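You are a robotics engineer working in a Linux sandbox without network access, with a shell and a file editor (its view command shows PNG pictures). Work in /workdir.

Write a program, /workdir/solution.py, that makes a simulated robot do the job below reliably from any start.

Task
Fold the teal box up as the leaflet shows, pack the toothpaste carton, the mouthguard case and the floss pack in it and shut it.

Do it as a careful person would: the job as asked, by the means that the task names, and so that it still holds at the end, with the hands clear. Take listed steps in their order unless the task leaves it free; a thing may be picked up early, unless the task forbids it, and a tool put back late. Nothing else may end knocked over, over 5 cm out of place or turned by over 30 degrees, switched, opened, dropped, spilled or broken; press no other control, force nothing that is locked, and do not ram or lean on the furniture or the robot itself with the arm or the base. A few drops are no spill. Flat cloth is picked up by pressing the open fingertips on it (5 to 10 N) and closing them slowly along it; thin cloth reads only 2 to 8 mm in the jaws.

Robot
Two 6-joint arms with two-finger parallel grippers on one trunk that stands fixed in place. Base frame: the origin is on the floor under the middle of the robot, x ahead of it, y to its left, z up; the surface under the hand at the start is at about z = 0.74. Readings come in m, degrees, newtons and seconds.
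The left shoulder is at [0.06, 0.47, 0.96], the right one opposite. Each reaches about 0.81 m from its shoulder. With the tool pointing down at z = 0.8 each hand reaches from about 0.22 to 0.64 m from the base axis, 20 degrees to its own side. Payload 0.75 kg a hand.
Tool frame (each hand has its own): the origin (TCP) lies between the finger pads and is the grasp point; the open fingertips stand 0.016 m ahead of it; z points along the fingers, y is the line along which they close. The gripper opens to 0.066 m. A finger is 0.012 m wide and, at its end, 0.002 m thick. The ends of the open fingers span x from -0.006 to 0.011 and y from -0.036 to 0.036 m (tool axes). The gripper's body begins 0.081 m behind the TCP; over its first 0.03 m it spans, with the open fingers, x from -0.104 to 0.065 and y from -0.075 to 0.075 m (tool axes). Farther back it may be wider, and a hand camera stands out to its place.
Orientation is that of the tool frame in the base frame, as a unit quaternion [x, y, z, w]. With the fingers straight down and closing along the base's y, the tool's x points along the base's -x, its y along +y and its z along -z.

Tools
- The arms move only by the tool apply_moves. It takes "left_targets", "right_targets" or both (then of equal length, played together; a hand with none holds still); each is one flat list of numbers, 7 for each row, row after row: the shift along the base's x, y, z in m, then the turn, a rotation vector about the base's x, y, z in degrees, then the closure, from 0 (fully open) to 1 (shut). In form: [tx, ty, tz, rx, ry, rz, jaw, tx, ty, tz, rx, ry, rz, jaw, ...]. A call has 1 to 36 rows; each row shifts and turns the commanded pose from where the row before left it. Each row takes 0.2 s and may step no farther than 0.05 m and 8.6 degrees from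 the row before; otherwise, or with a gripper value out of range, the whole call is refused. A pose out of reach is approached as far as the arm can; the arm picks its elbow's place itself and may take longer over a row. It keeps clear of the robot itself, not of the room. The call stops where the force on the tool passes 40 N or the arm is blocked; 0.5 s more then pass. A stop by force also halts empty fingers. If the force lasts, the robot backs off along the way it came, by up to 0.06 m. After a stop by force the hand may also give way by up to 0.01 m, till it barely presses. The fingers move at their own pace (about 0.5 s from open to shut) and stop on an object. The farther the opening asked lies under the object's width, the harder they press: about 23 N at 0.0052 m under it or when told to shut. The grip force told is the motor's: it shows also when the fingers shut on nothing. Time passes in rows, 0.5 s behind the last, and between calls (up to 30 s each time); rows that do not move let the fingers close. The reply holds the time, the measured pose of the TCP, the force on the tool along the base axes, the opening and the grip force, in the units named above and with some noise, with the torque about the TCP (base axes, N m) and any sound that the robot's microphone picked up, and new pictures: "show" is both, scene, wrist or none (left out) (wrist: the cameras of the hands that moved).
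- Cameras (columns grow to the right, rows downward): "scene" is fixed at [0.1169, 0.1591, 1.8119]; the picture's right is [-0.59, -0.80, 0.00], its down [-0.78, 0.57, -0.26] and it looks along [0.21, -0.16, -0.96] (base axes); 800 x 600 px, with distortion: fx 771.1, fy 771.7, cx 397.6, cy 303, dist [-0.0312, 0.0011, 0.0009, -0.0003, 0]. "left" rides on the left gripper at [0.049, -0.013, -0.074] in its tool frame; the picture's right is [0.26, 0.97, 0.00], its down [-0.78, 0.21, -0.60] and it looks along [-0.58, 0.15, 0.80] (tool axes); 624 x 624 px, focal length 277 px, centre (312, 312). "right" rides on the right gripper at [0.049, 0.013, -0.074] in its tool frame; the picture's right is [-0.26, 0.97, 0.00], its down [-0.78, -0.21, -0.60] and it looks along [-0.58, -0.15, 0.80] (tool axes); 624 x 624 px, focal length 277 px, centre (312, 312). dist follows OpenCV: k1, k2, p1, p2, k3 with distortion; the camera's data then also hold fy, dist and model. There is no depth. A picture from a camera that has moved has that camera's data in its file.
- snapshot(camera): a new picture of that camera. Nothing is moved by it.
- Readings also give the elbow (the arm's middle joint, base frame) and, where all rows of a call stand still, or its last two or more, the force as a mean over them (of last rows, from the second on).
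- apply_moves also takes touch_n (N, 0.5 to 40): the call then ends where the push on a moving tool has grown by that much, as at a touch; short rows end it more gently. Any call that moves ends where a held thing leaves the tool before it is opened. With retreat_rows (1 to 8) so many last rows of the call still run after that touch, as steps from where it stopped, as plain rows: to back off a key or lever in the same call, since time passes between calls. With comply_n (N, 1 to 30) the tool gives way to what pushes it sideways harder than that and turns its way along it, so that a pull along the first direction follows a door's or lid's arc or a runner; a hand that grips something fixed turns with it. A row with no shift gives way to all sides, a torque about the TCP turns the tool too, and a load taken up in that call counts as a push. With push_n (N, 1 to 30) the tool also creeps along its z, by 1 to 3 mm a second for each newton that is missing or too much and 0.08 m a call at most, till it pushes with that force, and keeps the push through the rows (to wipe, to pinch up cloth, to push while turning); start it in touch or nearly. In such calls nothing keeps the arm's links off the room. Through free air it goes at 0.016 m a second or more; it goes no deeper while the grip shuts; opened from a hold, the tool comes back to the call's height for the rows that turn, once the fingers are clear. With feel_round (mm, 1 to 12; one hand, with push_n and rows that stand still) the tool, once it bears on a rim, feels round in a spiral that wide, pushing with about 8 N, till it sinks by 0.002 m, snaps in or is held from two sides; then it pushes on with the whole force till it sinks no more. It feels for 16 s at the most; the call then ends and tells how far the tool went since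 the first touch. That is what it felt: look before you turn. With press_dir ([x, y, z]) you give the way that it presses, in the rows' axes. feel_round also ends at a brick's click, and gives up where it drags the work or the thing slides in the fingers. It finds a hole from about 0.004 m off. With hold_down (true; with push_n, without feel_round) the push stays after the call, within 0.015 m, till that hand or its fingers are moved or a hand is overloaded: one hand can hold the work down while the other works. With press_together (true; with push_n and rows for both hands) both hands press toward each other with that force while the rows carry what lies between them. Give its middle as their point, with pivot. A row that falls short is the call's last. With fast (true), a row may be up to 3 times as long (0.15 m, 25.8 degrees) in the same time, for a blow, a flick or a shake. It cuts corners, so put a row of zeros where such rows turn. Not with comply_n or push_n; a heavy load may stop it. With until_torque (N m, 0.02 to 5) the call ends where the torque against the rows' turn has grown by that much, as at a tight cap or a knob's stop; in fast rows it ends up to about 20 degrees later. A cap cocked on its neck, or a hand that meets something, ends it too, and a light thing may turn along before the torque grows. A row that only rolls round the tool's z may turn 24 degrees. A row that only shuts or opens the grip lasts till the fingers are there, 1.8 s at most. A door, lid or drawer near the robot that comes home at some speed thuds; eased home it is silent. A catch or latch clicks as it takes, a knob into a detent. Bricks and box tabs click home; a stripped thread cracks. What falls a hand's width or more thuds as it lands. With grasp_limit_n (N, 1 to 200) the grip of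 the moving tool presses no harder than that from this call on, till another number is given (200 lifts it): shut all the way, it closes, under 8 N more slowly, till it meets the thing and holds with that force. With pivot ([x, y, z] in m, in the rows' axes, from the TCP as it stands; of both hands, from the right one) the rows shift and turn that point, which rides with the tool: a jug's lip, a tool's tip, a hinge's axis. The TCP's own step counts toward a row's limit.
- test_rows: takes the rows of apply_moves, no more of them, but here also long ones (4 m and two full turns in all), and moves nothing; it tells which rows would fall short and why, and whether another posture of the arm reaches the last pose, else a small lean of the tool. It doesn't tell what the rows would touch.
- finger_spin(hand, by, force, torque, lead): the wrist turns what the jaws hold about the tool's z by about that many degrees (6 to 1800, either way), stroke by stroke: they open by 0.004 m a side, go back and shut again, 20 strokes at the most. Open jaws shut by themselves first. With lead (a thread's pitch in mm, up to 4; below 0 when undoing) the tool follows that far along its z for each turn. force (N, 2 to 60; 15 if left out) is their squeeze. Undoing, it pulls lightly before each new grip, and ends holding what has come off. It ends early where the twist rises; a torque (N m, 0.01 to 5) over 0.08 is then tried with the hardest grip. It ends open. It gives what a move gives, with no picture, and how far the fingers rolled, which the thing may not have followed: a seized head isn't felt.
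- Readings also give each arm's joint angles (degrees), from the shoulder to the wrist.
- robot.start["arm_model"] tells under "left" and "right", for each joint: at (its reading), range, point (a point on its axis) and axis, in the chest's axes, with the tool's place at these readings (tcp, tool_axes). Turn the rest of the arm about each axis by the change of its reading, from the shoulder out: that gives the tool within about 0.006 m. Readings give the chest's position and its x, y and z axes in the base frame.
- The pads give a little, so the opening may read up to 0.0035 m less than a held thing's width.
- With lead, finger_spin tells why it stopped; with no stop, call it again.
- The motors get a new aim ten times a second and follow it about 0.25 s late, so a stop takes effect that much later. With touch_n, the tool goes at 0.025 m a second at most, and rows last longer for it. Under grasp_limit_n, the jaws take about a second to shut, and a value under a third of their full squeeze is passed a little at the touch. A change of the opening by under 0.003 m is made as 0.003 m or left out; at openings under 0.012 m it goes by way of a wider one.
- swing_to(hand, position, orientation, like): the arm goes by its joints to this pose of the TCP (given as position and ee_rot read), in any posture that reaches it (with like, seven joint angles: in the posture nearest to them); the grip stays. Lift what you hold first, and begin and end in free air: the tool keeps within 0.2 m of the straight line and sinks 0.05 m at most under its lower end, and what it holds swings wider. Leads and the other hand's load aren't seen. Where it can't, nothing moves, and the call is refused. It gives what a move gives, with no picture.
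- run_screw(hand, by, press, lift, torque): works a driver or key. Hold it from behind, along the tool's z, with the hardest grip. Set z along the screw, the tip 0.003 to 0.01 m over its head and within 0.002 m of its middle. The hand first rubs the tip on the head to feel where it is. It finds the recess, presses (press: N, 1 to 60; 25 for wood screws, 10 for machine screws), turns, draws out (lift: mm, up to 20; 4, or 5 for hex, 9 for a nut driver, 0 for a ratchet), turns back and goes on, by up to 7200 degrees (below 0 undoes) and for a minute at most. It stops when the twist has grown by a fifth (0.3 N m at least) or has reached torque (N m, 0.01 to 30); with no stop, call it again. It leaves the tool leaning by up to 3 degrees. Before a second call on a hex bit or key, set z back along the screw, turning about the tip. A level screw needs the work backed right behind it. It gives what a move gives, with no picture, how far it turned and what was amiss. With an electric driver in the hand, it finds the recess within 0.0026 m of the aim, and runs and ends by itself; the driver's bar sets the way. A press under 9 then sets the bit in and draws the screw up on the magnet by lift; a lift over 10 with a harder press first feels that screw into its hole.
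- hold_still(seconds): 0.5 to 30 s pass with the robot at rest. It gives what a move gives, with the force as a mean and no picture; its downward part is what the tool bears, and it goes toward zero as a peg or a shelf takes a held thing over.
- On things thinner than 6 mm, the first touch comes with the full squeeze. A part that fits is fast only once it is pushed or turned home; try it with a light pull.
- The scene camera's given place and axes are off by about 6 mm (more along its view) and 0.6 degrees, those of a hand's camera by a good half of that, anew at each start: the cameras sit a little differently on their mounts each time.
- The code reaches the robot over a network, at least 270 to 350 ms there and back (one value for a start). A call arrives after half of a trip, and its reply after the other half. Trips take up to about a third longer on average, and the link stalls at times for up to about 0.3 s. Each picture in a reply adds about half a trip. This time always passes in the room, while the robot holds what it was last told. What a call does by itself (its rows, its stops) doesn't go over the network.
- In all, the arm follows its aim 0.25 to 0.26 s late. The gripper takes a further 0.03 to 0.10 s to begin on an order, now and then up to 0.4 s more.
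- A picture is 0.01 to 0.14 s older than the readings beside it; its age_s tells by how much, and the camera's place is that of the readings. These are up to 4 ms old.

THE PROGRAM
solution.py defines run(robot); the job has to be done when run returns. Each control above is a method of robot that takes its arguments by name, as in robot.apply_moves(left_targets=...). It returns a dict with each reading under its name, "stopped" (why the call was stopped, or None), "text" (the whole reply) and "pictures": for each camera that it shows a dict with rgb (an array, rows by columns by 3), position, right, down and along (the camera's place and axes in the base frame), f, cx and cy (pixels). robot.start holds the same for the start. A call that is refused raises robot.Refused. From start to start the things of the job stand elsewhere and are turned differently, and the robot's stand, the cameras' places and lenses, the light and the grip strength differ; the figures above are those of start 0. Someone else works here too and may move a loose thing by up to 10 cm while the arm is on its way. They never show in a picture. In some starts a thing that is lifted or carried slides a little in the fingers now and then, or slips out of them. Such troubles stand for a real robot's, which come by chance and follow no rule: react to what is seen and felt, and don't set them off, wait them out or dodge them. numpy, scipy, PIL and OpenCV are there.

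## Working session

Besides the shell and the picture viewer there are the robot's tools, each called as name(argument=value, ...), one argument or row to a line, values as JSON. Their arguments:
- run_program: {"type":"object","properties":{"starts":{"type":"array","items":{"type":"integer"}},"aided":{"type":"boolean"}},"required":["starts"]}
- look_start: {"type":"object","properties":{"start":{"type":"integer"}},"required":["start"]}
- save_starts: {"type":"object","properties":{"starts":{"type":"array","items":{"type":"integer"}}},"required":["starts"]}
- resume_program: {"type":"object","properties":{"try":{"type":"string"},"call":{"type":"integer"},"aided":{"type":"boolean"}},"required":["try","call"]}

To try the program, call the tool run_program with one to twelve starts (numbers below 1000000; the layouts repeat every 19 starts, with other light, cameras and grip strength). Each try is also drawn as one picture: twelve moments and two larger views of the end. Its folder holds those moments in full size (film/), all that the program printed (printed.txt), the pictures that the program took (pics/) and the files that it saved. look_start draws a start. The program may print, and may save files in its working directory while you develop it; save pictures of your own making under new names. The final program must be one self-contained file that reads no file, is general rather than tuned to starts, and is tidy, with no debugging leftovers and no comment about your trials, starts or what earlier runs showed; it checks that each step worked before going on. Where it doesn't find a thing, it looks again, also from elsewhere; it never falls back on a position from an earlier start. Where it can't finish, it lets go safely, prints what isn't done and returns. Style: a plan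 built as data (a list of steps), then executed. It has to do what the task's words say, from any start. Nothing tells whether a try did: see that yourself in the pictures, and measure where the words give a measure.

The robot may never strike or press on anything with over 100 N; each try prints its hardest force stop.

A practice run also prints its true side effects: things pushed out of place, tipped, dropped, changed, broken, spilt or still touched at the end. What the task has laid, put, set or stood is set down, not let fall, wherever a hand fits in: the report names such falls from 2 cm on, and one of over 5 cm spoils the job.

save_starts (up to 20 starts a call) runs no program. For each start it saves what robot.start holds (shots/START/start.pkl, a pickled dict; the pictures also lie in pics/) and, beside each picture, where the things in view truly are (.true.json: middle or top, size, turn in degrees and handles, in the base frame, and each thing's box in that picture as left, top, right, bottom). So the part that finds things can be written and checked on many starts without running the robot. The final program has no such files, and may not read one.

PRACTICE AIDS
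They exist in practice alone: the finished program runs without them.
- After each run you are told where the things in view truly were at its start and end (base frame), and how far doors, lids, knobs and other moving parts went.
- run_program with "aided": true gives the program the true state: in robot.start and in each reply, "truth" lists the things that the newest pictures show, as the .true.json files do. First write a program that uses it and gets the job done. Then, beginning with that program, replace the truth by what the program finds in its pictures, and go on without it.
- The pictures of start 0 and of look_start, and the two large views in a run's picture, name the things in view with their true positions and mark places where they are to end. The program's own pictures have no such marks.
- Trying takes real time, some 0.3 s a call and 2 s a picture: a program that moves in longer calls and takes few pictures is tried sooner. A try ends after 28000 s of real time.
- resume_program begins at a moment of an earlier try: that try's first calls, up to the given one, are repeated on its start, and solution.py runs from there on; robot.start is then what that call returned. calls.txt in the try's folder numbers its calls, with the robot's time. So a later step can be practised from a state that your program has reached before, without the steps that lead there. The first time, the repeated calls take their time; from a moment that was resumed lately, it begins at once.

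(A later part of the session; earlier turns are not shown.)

```bash
cd /workdir && wc -l src/*.py dev/*.py && cat src/a_head.py src/b_box.py
```

```text
   127 src/a_head.py
    92 src/b_box.py
   295 src/c_track.py
   111 src/c_work.py
   239 src/d_rig.py
   474 src/e_steps.py
   133 src/e_things.py
    30 src/f_plan.py
     6 dev/an.py
   114 dev/arm.py
    59 dev/base0.py
    10 dev/build.py
    12 dev/c.py
    19 dev/cal1.py
    32 dev/cal2.py
    27 dev/cal3.py
    23 dev/cal4.py
     8 dev/cl.py
    80 dev/dry.py
     8 dev/f.py
    19 dev/fing.py
    55 dev/fing2.py
    66 dev/fit0.py
    78 dev/harness.py
    18 dev/it0.py
    17 dev/it1.py
    15 dev/it2.py
    10 dev/it3.py
    24 dev/kin.py
   322 dev/lib0.py
    59 dev/model.py
    15 dev/mont.py
    26 dev/ov.py
    23 dev/p1.py
    20 dev/p2.py
    27 dev/p3.py
    16 dev/p4.py
    18 dev/p5.py
    21 dev/p6.py
    23 dev/p7.py
    37 dev/p8.py
    40 dev/p9.py
    16 dev/pic.py
    27 dev/rect0.py
    25 dev/stiff.py
    20 dev/t1.py
    13 dev/t2.py
    21 dev/t3.py
    25 dev/t4.py
    21 dev/t5.py
    17 dev/tk.py
    16 dev/top.py
    14 dev/w1.py
  3063 total
"""Fold the teal mailer box, pack the three things in it and shut it.

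The box is tracked as a chain of hinged panels in the pictures of all three cameras. The same
filter learns how far each hand truly is from where its motors say it is.

Box axes (mm): X points away from the robot, Y toward the lid, Z up from the table.
"""
import re
from dataclasses import dataclass, field

import cv2
import numpy as np
from scipy.ndimage import map_coordinates
from scipy.spatial.transform import Rotation

TABLE = 0.74
HANDS = ("left", "right")
EX, EY, EZ = np.eye(3)


class Trouble(Exception):
    """A step did not work out."""


# ---------------------------------------------------------------- geometry

def unit(v):
    v = np.asarray(v, float)
    return v / np.maximum(np.linalg.norm(v, axis=-1, keepdims=True), 1e-12)


def sin(degrees):
    return np.sin(np.radians(degrees))


def cos(degrees):
    return np.cos(np.radians(degrees))


def wrap(degrees):
    return (degrees + 180) % 360 - 180


def turn(vector):
    """Rotation matrix of a rotation vector in degrees."""
    return Rotation.from_rotvec(np.asarray(vector, float), degrees=True).as_matrix()


def turn_between(start, end):
    return Rotation.from_matrix(end @ start.T).as_rotvec(degrees=True)


def axes(z, y):
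    """Tool orientation with the fingers along z, closing along y."""
    z = unit(z)
    y = unit(np.asarray(y, float) - z * (z @ y))
    return np.column_stack([np.cross(y, z), y, z])


def placed(rotation, position):
    frame = np.eye(4)
    frame[:3, :3], frame[:3, 3] = rotation, position
    return frame


def apply(frame, points):
    return np.asarray(points, float) @ frame[:3, :3].T + frame[:3, 3]


def nudged(frame, change):
    """The frame shifted by change[:3] (m) and turned about its origin by change[3:] (degrees)."""
    return placed(turn(change[3:]) @ frame[:3, :3], frame[:3, 3] + change[:3])


# ---------------------------------------------------------------- the arms

SHOULDER = {"left": np.array([0.06, 0.47, 0.96]), "right": np.array([0.06, -0.47, 0.96])}
JOINT_SIGN = {"left": np.array([-1, 1, 1, -1, 1, -1]), "right": np.ones(6)}
UPPER_ARM, FOREARM, WRIST_TO_TCP = np.array([0.05955, 0, 0.3]), 0.3, 0.2
JOINT_LOW = np.array([-172, -60, 35, -170, -100, -170])
JOINT_HIGH = np.array([172, 68, 174, 170, 120, 170])
FINGERTIP = np.array([0.0039, 0, 0.016])
OPEN = 66.0
MOUNT = {"left": placed(turn([-31.16, -23.97, 72.43]), [0.0488, -0.0127, -0.0743]),
         "right": placed(turn([-25.67, -33.36, 100.80]), [0.0488, 0.0127, -0.0743])}


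def forward(hand, q):
    """The tool's frame, and each joint's axis and a point on it."""
    base = turn(EZ * q[0])
    upper = base @ turn(EY * q[1])
    fore = upper @ turn(EY * q[2])
    rolled = fore @ turn(EZ * q[3])
    tool = rolled @ turn(EY * q[4]) @ turn(EZ * q[5])
    elbow = SHOULDER[hand] + upper @ UPPER_ARM
    wrist = elbow + fore[:, 2] * FOREARM
    joint_axes = np.array([EZ, base[:, 1], base[:, 1], fore[:, 2], rolled[:, 1], tool[:, 2]])
    points = np.array([SHOULDER[hand], SHOULDER[hand], elbow, wrist, wrist, wrist])
    return placed(tool, wrist + tool[:, 2] * WRIST_TO_TCP), joint_axes, points


def inverse(hand, tool, near):
    """The joint angles for a tool frame that lie nearest to the given ones."""
    reach = tool[:3, 3] - tool[:3, 2] * WRIST_TO_TCP - SHOULDER[hand]
    length, crank = np.linalg.norm(UPPER_ARM), np.arctan2(UPPER_ARM[0], UPPER_ARM[2])
    bend = np.arccos(np.clip((reach @ reach - length ** 2 - FOREARM ** 2) / (2 * length * FOREARM), -1, 1))
    lift = (np.arctan2(np.hypot(*reach[:2]), reach[2])
            - np.arctan2(FOREARM * np.sin(bend), length + FOREARM * np.cos(bend)))
    arm = np.degrees([np.arctan2(reach[1], reach[0]), lift - crank, bend + crank])
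    rest = (turn(EZ * arm[0]) @ turn(EY * (arm[1] + arm[2]))).T @ tool[:3, :3]
    options = []
    for s in (1, -1):
        wrist = np.degrees([np.arctan2(s * rest[1, 2], s * rest[0, 2]),
                            s * np.arccos(np.clip(rest[2, 2], -1, 1)),
                            np.arctan2(s * rest[2, 1], -s * rest[2, 0])])
        options.append(np.r_[arm, near[3:] + wrap(wrist - near[3:])])
    return min(options, key=lambda q: np.abs(q - near).sum())


def gravity_torques(hand, q):
    tool, joint_axes, points = forward(hand, q)
    shoulder, elbow, wrist = points[[0, 2, 3]]
    masses = [(0.8, 0.3 * shoulder + 0.7 * elbow, 1), (0.75, (elbow + wrist) / 2, 2),
              (0.85, wrist + tool[:3, :3] @ [-0.015, 0, 0.09], 5)]
    return sum(9.81 * mass * np.cross(centre - points, joint_axes)[:, 2] * (np.arange(6) <= last)
               for mass, centre, last in masses)


# ---------------------------------------------------------------- the box

def mirrored(outline, sx=-1, sy=1):
    points = [(sx * x, sy * y) for x, y in outline]
    return points if sx * sy > 0 else points[::-1]


def symmetric(right_half):
    return right_half + mirrored(right_half)


HALF_CARD = 1.5
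SIDE = [(86.5, -73.3), (139.5, -73.3), (139.5, 73.3), (86.5, 73.3)]
EAR = [(88.6, 73.3), (137.6, 73.3), (137.6, 112.4), (127.8, 132.4), (89.6, 132.4)]
WING = [(82.2, 134.7), (89.8, 137.1), (99.6, 142.5), (108.9, 153), (118.3, 167.4), (127.4, 185.2),
        (127.4, 249.2), (82.2, 266.1)]

# name: parent, a point on the crease, the crease's axis, the outline in the flat blank (anticlockwise)
PANELS = {
    "floor": (None, (0, 0), (0, 0), symmetric([(86.5, -76.5), (86.5, 76.5)])),
    "near side": ("floor", (-86.5, 0), (0, 1), mirrored(SIDE)),
    "far side": ("floor", (86.5, 0), (0, -1), SIDE),
    "near front ear": ("near side", (0, -73.3), (-1, 0), mirrored(EAR, -1, -1)),
    "far front ear": ("far side", (0, -73.3), (-1, 0), mirrored(EAR, 1, -1)),
    "near back ear": ("near side", (0, 73.3), (1, 0), mirrored(EAR)),
    "far back ear": ("far side", (0, 73.3), (1, 0), EAR),
    "front wall": ("floor", (0, -76.5), (-1, 0), symmetric([(86.5, -129.6), (86.5, -76.5)])),
    "wall top": ("front wall", (0, -129.6), (-1, 0), symmetric([(83.5, -136.4), (83.5, -129.6)])),
    "inner wall": ("wall top", (0, -136.4), (-1, 0), symmetric([(81, -186.7), (83.5, -136.4)])),
    "back wall": ("floor", (0, 76.5), (1, 0), symmetric([(86.5, 76.5), (86.5, 129.6)])),
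    "lid": ("back wall", (0, 129.6), (1, 0), symmetric([(82.2, 129.6), (82.2, 273.1)])),
    "near wing": ("lid", (-82.2, 0), (0, 1), mirrored(WING)),
    "far wing": ("lid", (82.2, 0), (0, -1), WING),
    "flap": ("lid", (0, 273.1), (1, 0), symmetric([(77, 273.1), (65.3, 318.6)])),
}
NAMES = list(PANELS)
PARENT = [NAMES.index(PANELS[name][0] or name) for name in NAMES]
CREASE_POINT = np.array([(*PANELS[name][1], 0) for name in NAMES]) / 1000
CREASE_AXIS = np.array([(*PANELS[name][2], 0) for name in NAMES], float)


def panel_frames(pose, angles):
    """Each panel's frame for a pose (x, y, yaw) and the crease angles in the order of NAMES[1:]."""
    frames = [placed(turn(EZ * pose[2]), [pose[0], pose[1], TABLE + HALF_CARD / 1000])]
    for i, rotation in enumerate(turn(CREASE_AXIS[1:] * np.asarray(angles)[:, None]), 1):
        frames.append(frames[PARENT[i]] @ placed(rotation, CREASE_POINT[i] - rotation @ CREASE_POINT[i]))
    return np.array(frames)


def survey_panels():
    """The panels as bounding planes, as points along their rims, and which creases carry them."""
    planes, cut, rims = [], [], []
    carried = np.eye(len(NAMES), dtype=bool)
    for i, name in enumerate(NAMES):
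        carried[i] |= carried[PARENT[i]]
        creases = [k for k in range(1, len(NAMES)) if i in (k, PARENT[k])]
        corners = np.array([(x, y, 0) for x, y in PANELS[name][3]]) / 1000
        bounds = [(*EZ, HALF_CARD / 1000, False), (*-EZ, HALF_CARD / 1000, False)]
        for a, b in zip(corners, np.roll(corners, -1, 0)):
            along = unit(b - a)
            out = np.cross(along, EZ)
            folded = any(np.abs(np.cross([a, b] - CREASE_POINT[k], CREASE_AXIS[k])).max() < 1e-4 for k in creases)
            bounds.append((*out, out @ a, not folded))
            count = int(max(1, np.linalg.norm(b - a) // 0.004))
            for point in a + np.outer((np.arange(count) + 0.5) / count, b - a):
                on_tab = point[1] < -0.186 and 0.028 < abs(point[0]) < 0.066
                rims += [(i, *(point + side * EZ * HALF_CARD / 1000), *along) for side in (1, -1) if not on_tab]
        bounds = np.array(bounds + bounds[:1] * (10 - len(bounds)))
        planes.append(bounds[:, :4])
        cut.append(bounds[:, 4] > 0)
    rims = np.array(rims)
    return np.array(planes), np.array(cut), rims[:, 0].astype(int), rims[:, 1:4], rims[:, 4:], carried


PLANES, CUT_EDGE, RIM_PANEL, RIM_POINT, RIM_ALONG, CARRIED_BY = survey_panels()


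def cast_rays(frames, eye, targets):
    """Where rays from the eye first meet the card (1 is at the target), and whether it is teal there."""
    normals = np.einsum("pij,pkj->kpi", frames[:, :3, :3], PLANES[..., :3])
    gaps = PLANES[..., 3].T + np.einsum("kpi,pi->kp", normals, frames[:, :3, 3] - eye)
    rates = (normals @ (targets - eye).T).astype(np.float32)
    rates[rates == 0] = 1e-9
    crossings = gaps[..., None].astype(np.float32) / rates
    entries = np.where(rates < 0, crossings, 0)
    entry, leave = entries.max(0), np.where(rates > 0, crossings, np.inf).min(0)
    entry[entry >= leave] = np.inf
    panel, ray = entry.argmin(0), np.arange(len(targets))
    face = entries[:, panel, ray].argmax(0)
    return entry[panel, ray], np.isfinite(entry[panel, ray]) & ~CUT_EDGE[panel, face]
```

```bash
cd /workdir && cat src/d_rig.py
```

```text
# ---------------------------------------------------------------- moving

DEAD_BAND = np.array([0.15, 1.05, 0.37, 0.12, 0.2, 0.1])
SAG = np.array([0, 0.18, 0.03, 0.3, 0.15, 0])
STIFFNESS = np.array([2.8, 2.85, 5.3, 2.2, 4.0, 1.0])
DOWN = axes(-EZ, EY)


@dataclass
class Way:
    """A place for the middle of the fingertips, the tool's axes, the opening (mm) and the push (N) there."""
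    position: np.ndarray
    rotation: np.ndarray
    opening: float = None
    push: np.ndarray = field(default_factory=lambda: np.zeros(3))


class Spot:
    """Axes that lie on the table, in which ways are given in mm."""

    def __init__(self, x, y, yaw):
        self.pose = np.array([x, y, yaw])
        self.frame = placed(turn(EZ * yaw), [x, y, TABLE])

    def __call__(self, point, rotation, opening=None, push=(0, 0, 0)):
        yaw = self.frame[:3, :3]
        return Way(apply(self.frame, np.divide(point, 1000)), yaw @ rotation, opening, yaw @ push)

    def local(self, position):
        return (position - self.frame[:3, 3]) @ self.frame[:3, :3] * 1000


def closure(opening):
    return float(np.clip(1 - opening / OPEN, 0, 1))


def row_between(start, end):
    """The shift and turn from one frame to another, and how many rows they take."""
    row = np.r_[end[:3, 3] - start[:3, 3], turn_between(start[:3, :3], end[:3, :3])]
    return row, max(1, np.linalg.norm(row[:3]) / 0.0495, np.linalg.norm(row[3:]) / 8.5)


class Arm:
    """Turns ways into rows, making up for the joints' friction, sag and reading errors."""

    def __init__(self, hand, tracker, reading):
        self.hand, self.tracker, self.slack, self.rise = hand, tracker, np.zeros(6), 0
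        self.read(reading)
        self.settle()
        self.opening = self.width

    def read(self, reading):
        joints = np.array(reading[self.hand + "_joint angles"])[[0, 1, 3, 4, 5, 6]] * JOINT_SIGN[self.hand]
        tool, joint_axes, points = forward(self.hand, joints)
        slopes = np.cross(joint_axes, tool[:3, 3] - points)
        miss = reading[self.hand + "_position"] - tool[:3, 3]
        self.joints = joints + np.degrees(slopes @ np.linalg.solve(slopes.T @ slopes + 0.01 * np.eye(3), miss))
        self.tracker.arm_moved(self.hand, self.joints)
        self.width = self.tracker.width[self.hand] = reading[self.hand + "_grip_width"] * 1000
        self.squeeze = reading[self.hand + "_finger_force"]
        self.force = np.array(reading[self.hand + "_contact_force"])

    def command_for(self, joints, push):
        tool, joint_axes, points = forward(self.hand, joints)
        wind_up = np.cross(joint_axes, apply(tool, FINGERTIP) - points) @ push / STIFFNESS
        return forward(self.hand, joints + wind_up + self.slack - SAG * gravity_torques(self.hand, joints))[0]

    def push_for(self, shift):
        """The push on the fingertips that makes the joints give by this much."""
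        tool, joint_axes, points = forward(self.hand, self.joints)
        levers = np.cross(joint_axes, apply(tool, FINGERTIP) - points)
        return np.linalg.solve(levers.T @ (levers * np.radians(1 / STIFFNESS)[:, None]), shift)

    def settle(self):
        """Take the arm's present place as the one that its command stands for."""
        self.goal, self.push, self.rise = self.joints, np.zeros(3), 0
        self.command = self.command_for(self.goal, self.push)

    def way_at(self, joints):
        tool = self.tracker.tool(self.hand, joints)
        return Way(apply(tool, FINGERTIP) - self.rise * EZ, tool[:3, :3])

    def here(self):
        return self.way_at(self.joints)

    def joints_for(self, way, near):
        error, shift = self.tracker.x[JOINTS[self.hand]], self.tracker.x[SHIFT[self.hand]]
        tool = placed(way.rotation, way.position + self.rise * EZ - way.rotation @ FINGERTIP - shift)
        return inverse(self.hand, tool, near + error) - error

    def posture(self, way):
        """The joint angles for a way with the forearm and the hand least rolled."""
        return self.joints_for(way, np.array([0, 0, 90, 0, 60, 0.0]))

    def plan(self, ways, step, degrees):
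        """The commanded frames and openings, one for each row, that lead through the ways."""
        frames, openings, start = [self.command], [self.opening], self.way_at(self.goal)
        for way in ways:
            push, opening = self.push, self.opening
            widening = 0 if way.opening is None else way.opening - opening
            shift, swing = way.position - start.position, turn_between(start.rotation, way.rotation)
            count = int(np.ceil(max(1, np.linalg.norm(shift) * 1000 / step, np.linalg.norm(swing) / degrees,
                                    abs(widening) / step, np.linalg.norm(way.push - push) / 7) - 1e-6))
            for part in np.arange(1, count + 1) / count:
                between = Way(start.position + shift * part, turn(swing * part) @ start.rotation)
                joints = self.joints_for(between, self.goal)
                self.slack = np.clip(self.slack + 10 * (joints - self.goal), -DEAD_BAND, DEAD_BAND)
                self.goal, self.push, self.opening = joints, push + (way.push - push) * part, opening + widening * part
                command = self.command_for(joints, self.push)
                repeats = int(np.ceil(row_between(frames[-1], command)[1]))
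                frames += [command] * repeats
                openings += [self.opening] * repeats
            start = way
        # The fingers follow their orders a row sooner than the arm does.
        return list(zip(frames[1:] + frames[-1:] * int(openings[-1] != openings[-2]), openings))

    def rows(self, plan):
        rows = []
        for command, opening in plan:
            row, lengths = row_between(self.command, command)
            self.command = nudged(self.command, row / lengths)
            rows += [*map(float, row / lengths), closure(opening)]
        return rows


class Rig:
    """The robot with its cameras."""

    PARKED = {"left": (0.27, 0.55, 1.03), "right": (0.27, -0.5, 1.03)}

    def __init__(self, robot):
        self.robot, self.tracker = robot, Tracker()
        self.arms = {hand: Arm(hand, self.tracker, robot.start) for hand in HANDS}
        self.reply, self.seen, self.clicks, self.places = robot.start, None, 0, {}

    def call(self, control, **arguments):
        self.reply = getattr(self.robot, control)(**arguments)
        self.clicks += str(self.reply.get("heard")).count("click")
        if "left_position" in self.reply:
            for arm in self.arms.values():
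                arm.read(self.reply)
        return self.reply

    def move(self, step=40, degrees=7.5, pressing=False, holding=False, options=None, **ways):
        """Lead one or both hands through their ways. Raises Trouble if they are stopped."""
        arms = [self.arms[hand] for hand in ways]
        plans = [arm.plan(ways[arm.hand], step, degrees) for arm in arms]
        count, done = max(map(len, plans)), 0
        while done < count:
            part = range(done, min(count, done + 36))
            targets = {arm.hand + "_targets": arm.rows([plan[min(i, len(plan) - 1)] for i in part])
                       for arm, plan in zip(arms, plans)}
            stopped = self.call("apply_moves", **targets, **(options or {}))["stopped"]
            done += len(part)
            if stopped:
                for arm in arms:
                    arm.command = forward(arm.hand, arm.joints)[0]
                if holding or "left the tool" not in stopped:
                    for arm in arms:
                        arm.goal, arm.push = arm.joints, np.zeros(3)
                    raise Trouble(stopped)
                row = re.search(r"row (\d+)", stopped)
                done = part[int(row[1]) - 1] if row else part[-1]
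            elif any(float(metres) > 0.006 or float(angle) > 6 for metres, angle in
                     re.findall(r"short by ([\d.]+) m and ([\d.]+) degrees", self.reply["text"])):
                for arm in arms:
                    arm.settle()
                raise Trouble("a place is out of reach")
        if not pressing:
            for arm in arms:
                arm.settle()

    def press(self, **ways):
        """Bear down with each way's push, finding the true height of what lies under the fingers by feel."""
        for _ in range(5):
            self.move(step=4, pressing=True, **{hand: [way] for hand, way in ways.items()})
            misses = {hand: self.arms[hand].here().position[2] - way.position[2] for hand, way in ways.items()}
            note(self, "press " + " ".join(f"{m*1000:.1f}/{self.arms[h].force[2]:.0f}" for h, m in misses.items()))
            if max(map(abs, misses.values())) < 0.0015:
                return
            for hand, miss in misses.items():
                self.arms[hand].rise += miss
        raise Trouble("the card is not under the fingers")

    def lead(self, hand, way, most=12):
        """Go to a way against the card's spring, pushing as much harder as it takes."""
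        arm = self.arms[hand]
        push = arm.push
        for _ in range(3):
            self.move(step=10, degrees=5, pressing=True, **{hand: [Way(way.position, way.rotation, way.opening, push)]})
            lag = way.position - arm.here().position
            if np.linalg.norm(lag) < 0.004:
                return
            push = push + 0.7 * arm.push_for(lag)
            push = push * min(1, most / np.linalg.norm(push))

    def follow(self, steps, **manner):
        """Like move, for a list of steps that each give a way for every moving hand."""
        self.move(**{hand: [step[hand] for step in steps] for hand in steps[0]}, **manner)

    def grip(self, hand, opening, limit=200):
        """Move the fingers alone."""
        self.arms[hand].opening = opening
        self.call("apply_moves", **{hand + "_targets": [0] * 6 + [closure(opening)]}, grasp_limit_n=limit)

    def wait(self, seconds):
        self.call("hold_still", seconds=seconds)

    def picture(self, camera):
        return Picture(camera, self.call("snapshot", camera=camera)["pictures"][camera])

    def look(self, camera):
        self.seen = self.picture(camera)
        return self.tracker.update(self.seen)

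    def box(self):
        return Spot(*self.tracker.x[POSE])

    def travel(self, **ways):
        """Go to a way over the top of everything on the table."""
        routes = {}
        for hand, way in ways.items():
            here = self.arms[hand].here()
            up, over = (np.r_[w.position[:2], max(w.position[2], TABLE + 0.12)] for w in (here, way))
            routes[hand] = [Way(up, here.rotation), Way(over, way.rotation, way.opening), way]
            roll = self.arms[hand].posture(way)[5] - self.arms[hand].joints[5]
            if np.linalg.norm(turn_between(here.rotation, way.rotation)) > 140 or abs(roll) > 170:
                routes[hand].insert(1, Way((up + over) / 2, DOWN))
        self.move(**routes)

    def park(self, *hands):
        """Clear the scene camera's view."""
        ways = {hand: Way(np.array(self.PARKED[hand]), axes(-EZ, EX if hand == "left" else -EX)) for hand in hands}
        away = {hand: way for hand, way in ways.items()
                if np.linalg.norm(self.arms[hand].here().position - way.position) > 0.03}
        if away:
            self.travel(**away)
```

```bash
cd /workdir && cat src/e_things.py src/f_plan.py && cat dev/build.py
```

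```text
# ---------------------------------------------------------------- the things to pack

HAND_CORNERS = np.vstack([cuboid((-35, 35), (-75, 75), (-111, -78)), cuboid((-125, -30), (-25, 25), (-150, -85)),
                          cuboid((30, 67), (-28, 28), (-105, -72)), cuboid((-15, 30), (-58, 58), (-43,))])
LOOKOUTS = [(0.33, -0.3), (0.46, -0.33), (0.33, -0.08), (0.44, -0.14)]
SIDINGS = [(0.53, -0.39, 90), (0.42, -0.44, 0), (0.28, -0.32, 0), (0.52, -0.5, 0), (0.54, -0.3, 0)]


def sight(rig, camera, thing):
    """Look for a thing with one camera, and note its place if it shows."""
    rig.look(camera)
    pose = Finder(rig.seen, rig.tracker.camera(rig.seen), thing).find(rig.places.get(thing.name))
    if pose is not None:
        rig.places[thing.name] = pose
    note_thing(rig, camera, thing, pose)
    return pose is not None


def locate(rig, thing):
    """Find a thing from above or, failing that, with the right hand's camera."""
    rig.park(*HANDS)
    if sight(rig, "scene", thing):
        return
    last_seen = [np.clip(rig.places[thing.name][:2], (0.3, -0.5), (0.46, -0.12))] if thing.name in rig.places else []
    for x, y in last_seen + LOOKOUTS:
        rig.travel(right=Way(np.array([x, y, TABLE + 0.2]), DOWN, OPEN))
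        if sight(rig, "right", thing):
            return
    raise Trouble(f"the {thing.name} is not in sight")


def grasp(pose, leaning, up=0, opening=None):
    """The fingertips on both sides of a thing whose pose is (x, y, heading), the hand leaning along and across it."""
    height = 7 + 22 * abs(sin(leaning[1])) + up
    return Spot(*pose)((0, 0, height), axes(lean(-leaning[0], leaning[1]), EY), opening)


def strain(arm, way):
    """How near a way brings the joints to their ends, and the hand to the table, the robot or what stands behind."""
    joints = arm.posture(way)
    x, _, z = (way.position + (HAND_CORNERS - FINGERTIP) @ way.rotation.T).T
    behind = max(0.51, way.position[0] + 0.05)
    room = 1000 * np.min([z - TABLE - 0.015, x - np.where(z < 0.84, 0.175, 0.15),
                          (behind - x) * cos(31) + (z - TABLE) * sin(31)])
    play = np.min([joints - JOINT_LOW, JOINT_HIGH - joints])
    return 6 * max(0, 14 - room) + 20 * max(0, 3 - play) + max(0, abs(joints[5]) - 100), joints[5]


def choose_grasp(arm, thing, pose, goal):
    """The easiest leaning of the hand, with its turn against the thing at the pose and against the goal."""
    choices = []
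    for leaning in ((along, across) for along in range(-14, 43, 7) for across in (0, -6, 6, -12, 12, -20, 20)):
        takes = [(turned, *strain(arm, grasp(pose + EZ * turned, leaning)))
                 for turned in range(0, 360, 90 if thing.size[0] < OPEN - 10 else 180)]
        puts = [(turned, *strain(arm, grasp(goal + EZ * turned, leaning))) for turned in (0, 180)]
        cost = abs(leaning[0]) + abs(leaning[1]) * (1 + thing.size[1] / 25)
        choices += [(cost + take[1] + put[1] + abs(take[2] - put[2]) / 30, leaning, take[0], put[0])
                    for take in takes for put in puts if abs(wrap(goal[2] + put[0] - pose[2] - take[0])) < 135]
    return min(choices)[1:]


def carry(rig, thing, goal, height):
    """Pick a thing up and set it down at the goal (x, y, heading), passing so high over the table."""
    arm = rig.arms["right"]
    leaning, take, _ = choose_grasp(arm, thing, rig.places[thing.name], goal())
    rig.travel(right=grasp(rig.places[thing.name] + EZ * take, leaning, 115, OPEN))
    if not sight(rig, "right", thing):
        raise Trouble(f"the {thing.name} is not where it was")
    pose = rig.places[thing.name]
    leaning, take, put = choose_grasp(arm, thing, pose, goal())
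    note(rig, f"grasp {thing.name} {leaning} {take} {put}")
    width = thing.size[take % 180 == 0]
    rig.travel(right=grasp(pose + EZ * take, leaning, 65, OPEN))
    for up in (thing.size[2] + 3, 0):
        if not sight(rig, "right", thing) or np.abs(wrap(rig.places[thing.name] - pose) * [50, 50, 0.07]).max() > 1:
            raise Trouble(f"the {thing.name} has moved")
        pose = rig.places[thing.name]
        rig.move(step=12, right=[grasp(pose + EZ * take, leaning, level, min(OPEN, width + 20))
                                 for level in (thing.size[2] + 3, up)])
    rig.grip("right", 0, 8)
    note(rig, f"holds {arm.width:.1f} {arm.squeeze}")
    if not 0.7 * width < arm.width < width + 6:
        raise Trouble(f"the {thing.name} is not between the fingers")
    end, floor = goal() + EZ * put, 3 * (height > 50)
    rig.move(step=20, degrees=6, holding=True, right=[grasp(pose + EZ * take, leaning, height), grasp(end, leaning, height)])
    if arm.width < 0.7 * width:
        raise Trouble(f"the {thing.name} has slipped out")
    rig.move(step=10, holding=True, right=[grasp(end, leaning, floor - 1)])
    note(rig, f"down {arm.width:.1f} {arm.squeeze} lag {(grasp(end, leaning, floor - 1).position - arm.here().position) * 1000}")
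    rig.grip("right", min(OPEN, arm.width + 10))
    rig.move(step=15, right=[grasp(end, leaning, 62), grasp(end, leaning, 85, OPEN)])
    rig.places[thing.name] = end - EZ * take
    if not sight(rig, "right", thing):
        raise Trouble(f"the {thing.name} is not where it was put")


def set_aside(rig, thing, height=40):
    """Move a thing out of the way of the blank and the hands, to where it is easy to take."""
    for other in (TOOTHPASTE, MOUTHGUARD, FLOSS):
        if other is thing or other.name not in rig.places:
            locate(rig, other)
    x, y, _ = thing.footprint(rig.places[thing.name]).T
    if np.all((0.24 < x) & (x < 0.58) & (y < np.where((0.325 < x) & (x < 0.48), -0.385, -0.26))):
        return
    others = np.vstack([[*other.footprint(rig.places[other.name])[:, :2], rig.places[other.name][:2]]
                        for other in (TOOTHPASTE, MOUTHGUARD, FLOSS) if other is not thing])
    siding = max(SIDINGS, key=lambda spot: min(0.075, np.linalg.norm(others - spot[:2], axis=1).min()))
    carry(rig, thing, lambda: np.array(siding), height)


def place_in_box(rig, thing):
    box = rig.box()
    return np.array([*box((*thing.place[:2], 0), DOWN).position[:2], box.pose[2] + thing.place[2]])


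def is_packed(rig, thing):
    x, y, _ = rig.box().local(thing.footprint(rig.places[thing.name])).T
    astray = np.linalg.norm((rig.places[thing.name] - place_in_box(rig, thing))[:2])
    return astray < 0.012 and np.abs(x).max() < 78 and -60 < y.min() and y.max() < 73


def pack(rig, thing):
    find_box(rig)
    locate(rig, thing)
    if not is_packed(rig, thing):
        leaning = choose_grasp(rig.arms["right"], thing, rig.places[thing.name], place_in_box(rig, thing))[0]
        if max(map(abs, leaning)) > 14:
            set_aside(rig, thing, 72)
        carry(rig, thing, lambda: place_in_box(rig, thing), 72)
    if not is_packed(rig, thing):
        raise Trouble(f"the {thing.name} is not in its place in the box")


PLAN = [
    (get_ready,),
    (set_aside, TOOTHPASTE),
    (set_aside, MOUTHGUARD),
    (set_aside, FLOSS),
    (slide_box, (0.345, 0.13, 0), ON_BLANK),
    (fold_up, FAR_SIDE, 74, 28),
    (slide_box, (0.405, 0.13, 8), ON_BLANK),
    (fold_up, NEAR_SIDE, 74, 28),
    (slide_box, (0.355, 0.045, 0), ON_BLANK),
    (fold_ears, "back"),
    (slide_box, (0.345, -0.015, 0), ON_BLANK),
    (fold_ears, "front"),
    (lift_inner_wall,),
    (roll_front_wall,),
    (click_tabs,),
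    (slide_box, (0.345, -0.04, 0), ON_TRAY),
    (fold_up, FLAP, 40),
    (fold_up, FAR_WING, 85, 30),
    (slide_box, (0.405, -0.04, 0), ON_TRAY),
    (fold_up, NEAR_WING, 85, 30),
    (slide_box, (0.335, -0.02, 0), ON_TRAY),
    (raise_back_wall,),
    (pack, TOOTHPASTE),
    (pack, MOUTHGUARD),
    (pack, FLOSS),
    (shut_lid,),
]
"""build.py [--from RUN STEP [AS]] [--last N] [--watch]"""
import sys,glob,pickle,zlib,base64
a=sys.argv[1:]; src=''.join(open(f).read() for f in sorted(glob.glob('/workdir/src/?_*.py')))
res=None
if '--from' in a:
    i=a.index('--from'); d=sorted(glob.glob(f'/workdir/runs/{a[i+1]}*'))[0]; k=int(a[i+2]); calls,st=pickle.load(open(d+'/marks.pkl','rb'))[k]
    if len(a)>i+3 and a[i+3].isdigit(): k=int(a[i+3])
    res=base64.b64encode(zlib.compress(pickle.dumps((k,calls,st)))).decode(); print('resume',d.split('/')[-1],'call',calls)
last=int(a[a.index('--last')+1]) if '--last' in a else None
open('/workdir/solution.py','w').write(src+f'\nRESUME={res!r}\nLAST={last}\nWATCH={"--watch" in a}\nTRIES={1 if "--once" in a else 3}\n'+open('/workdir/dev/harness.py').read())
```

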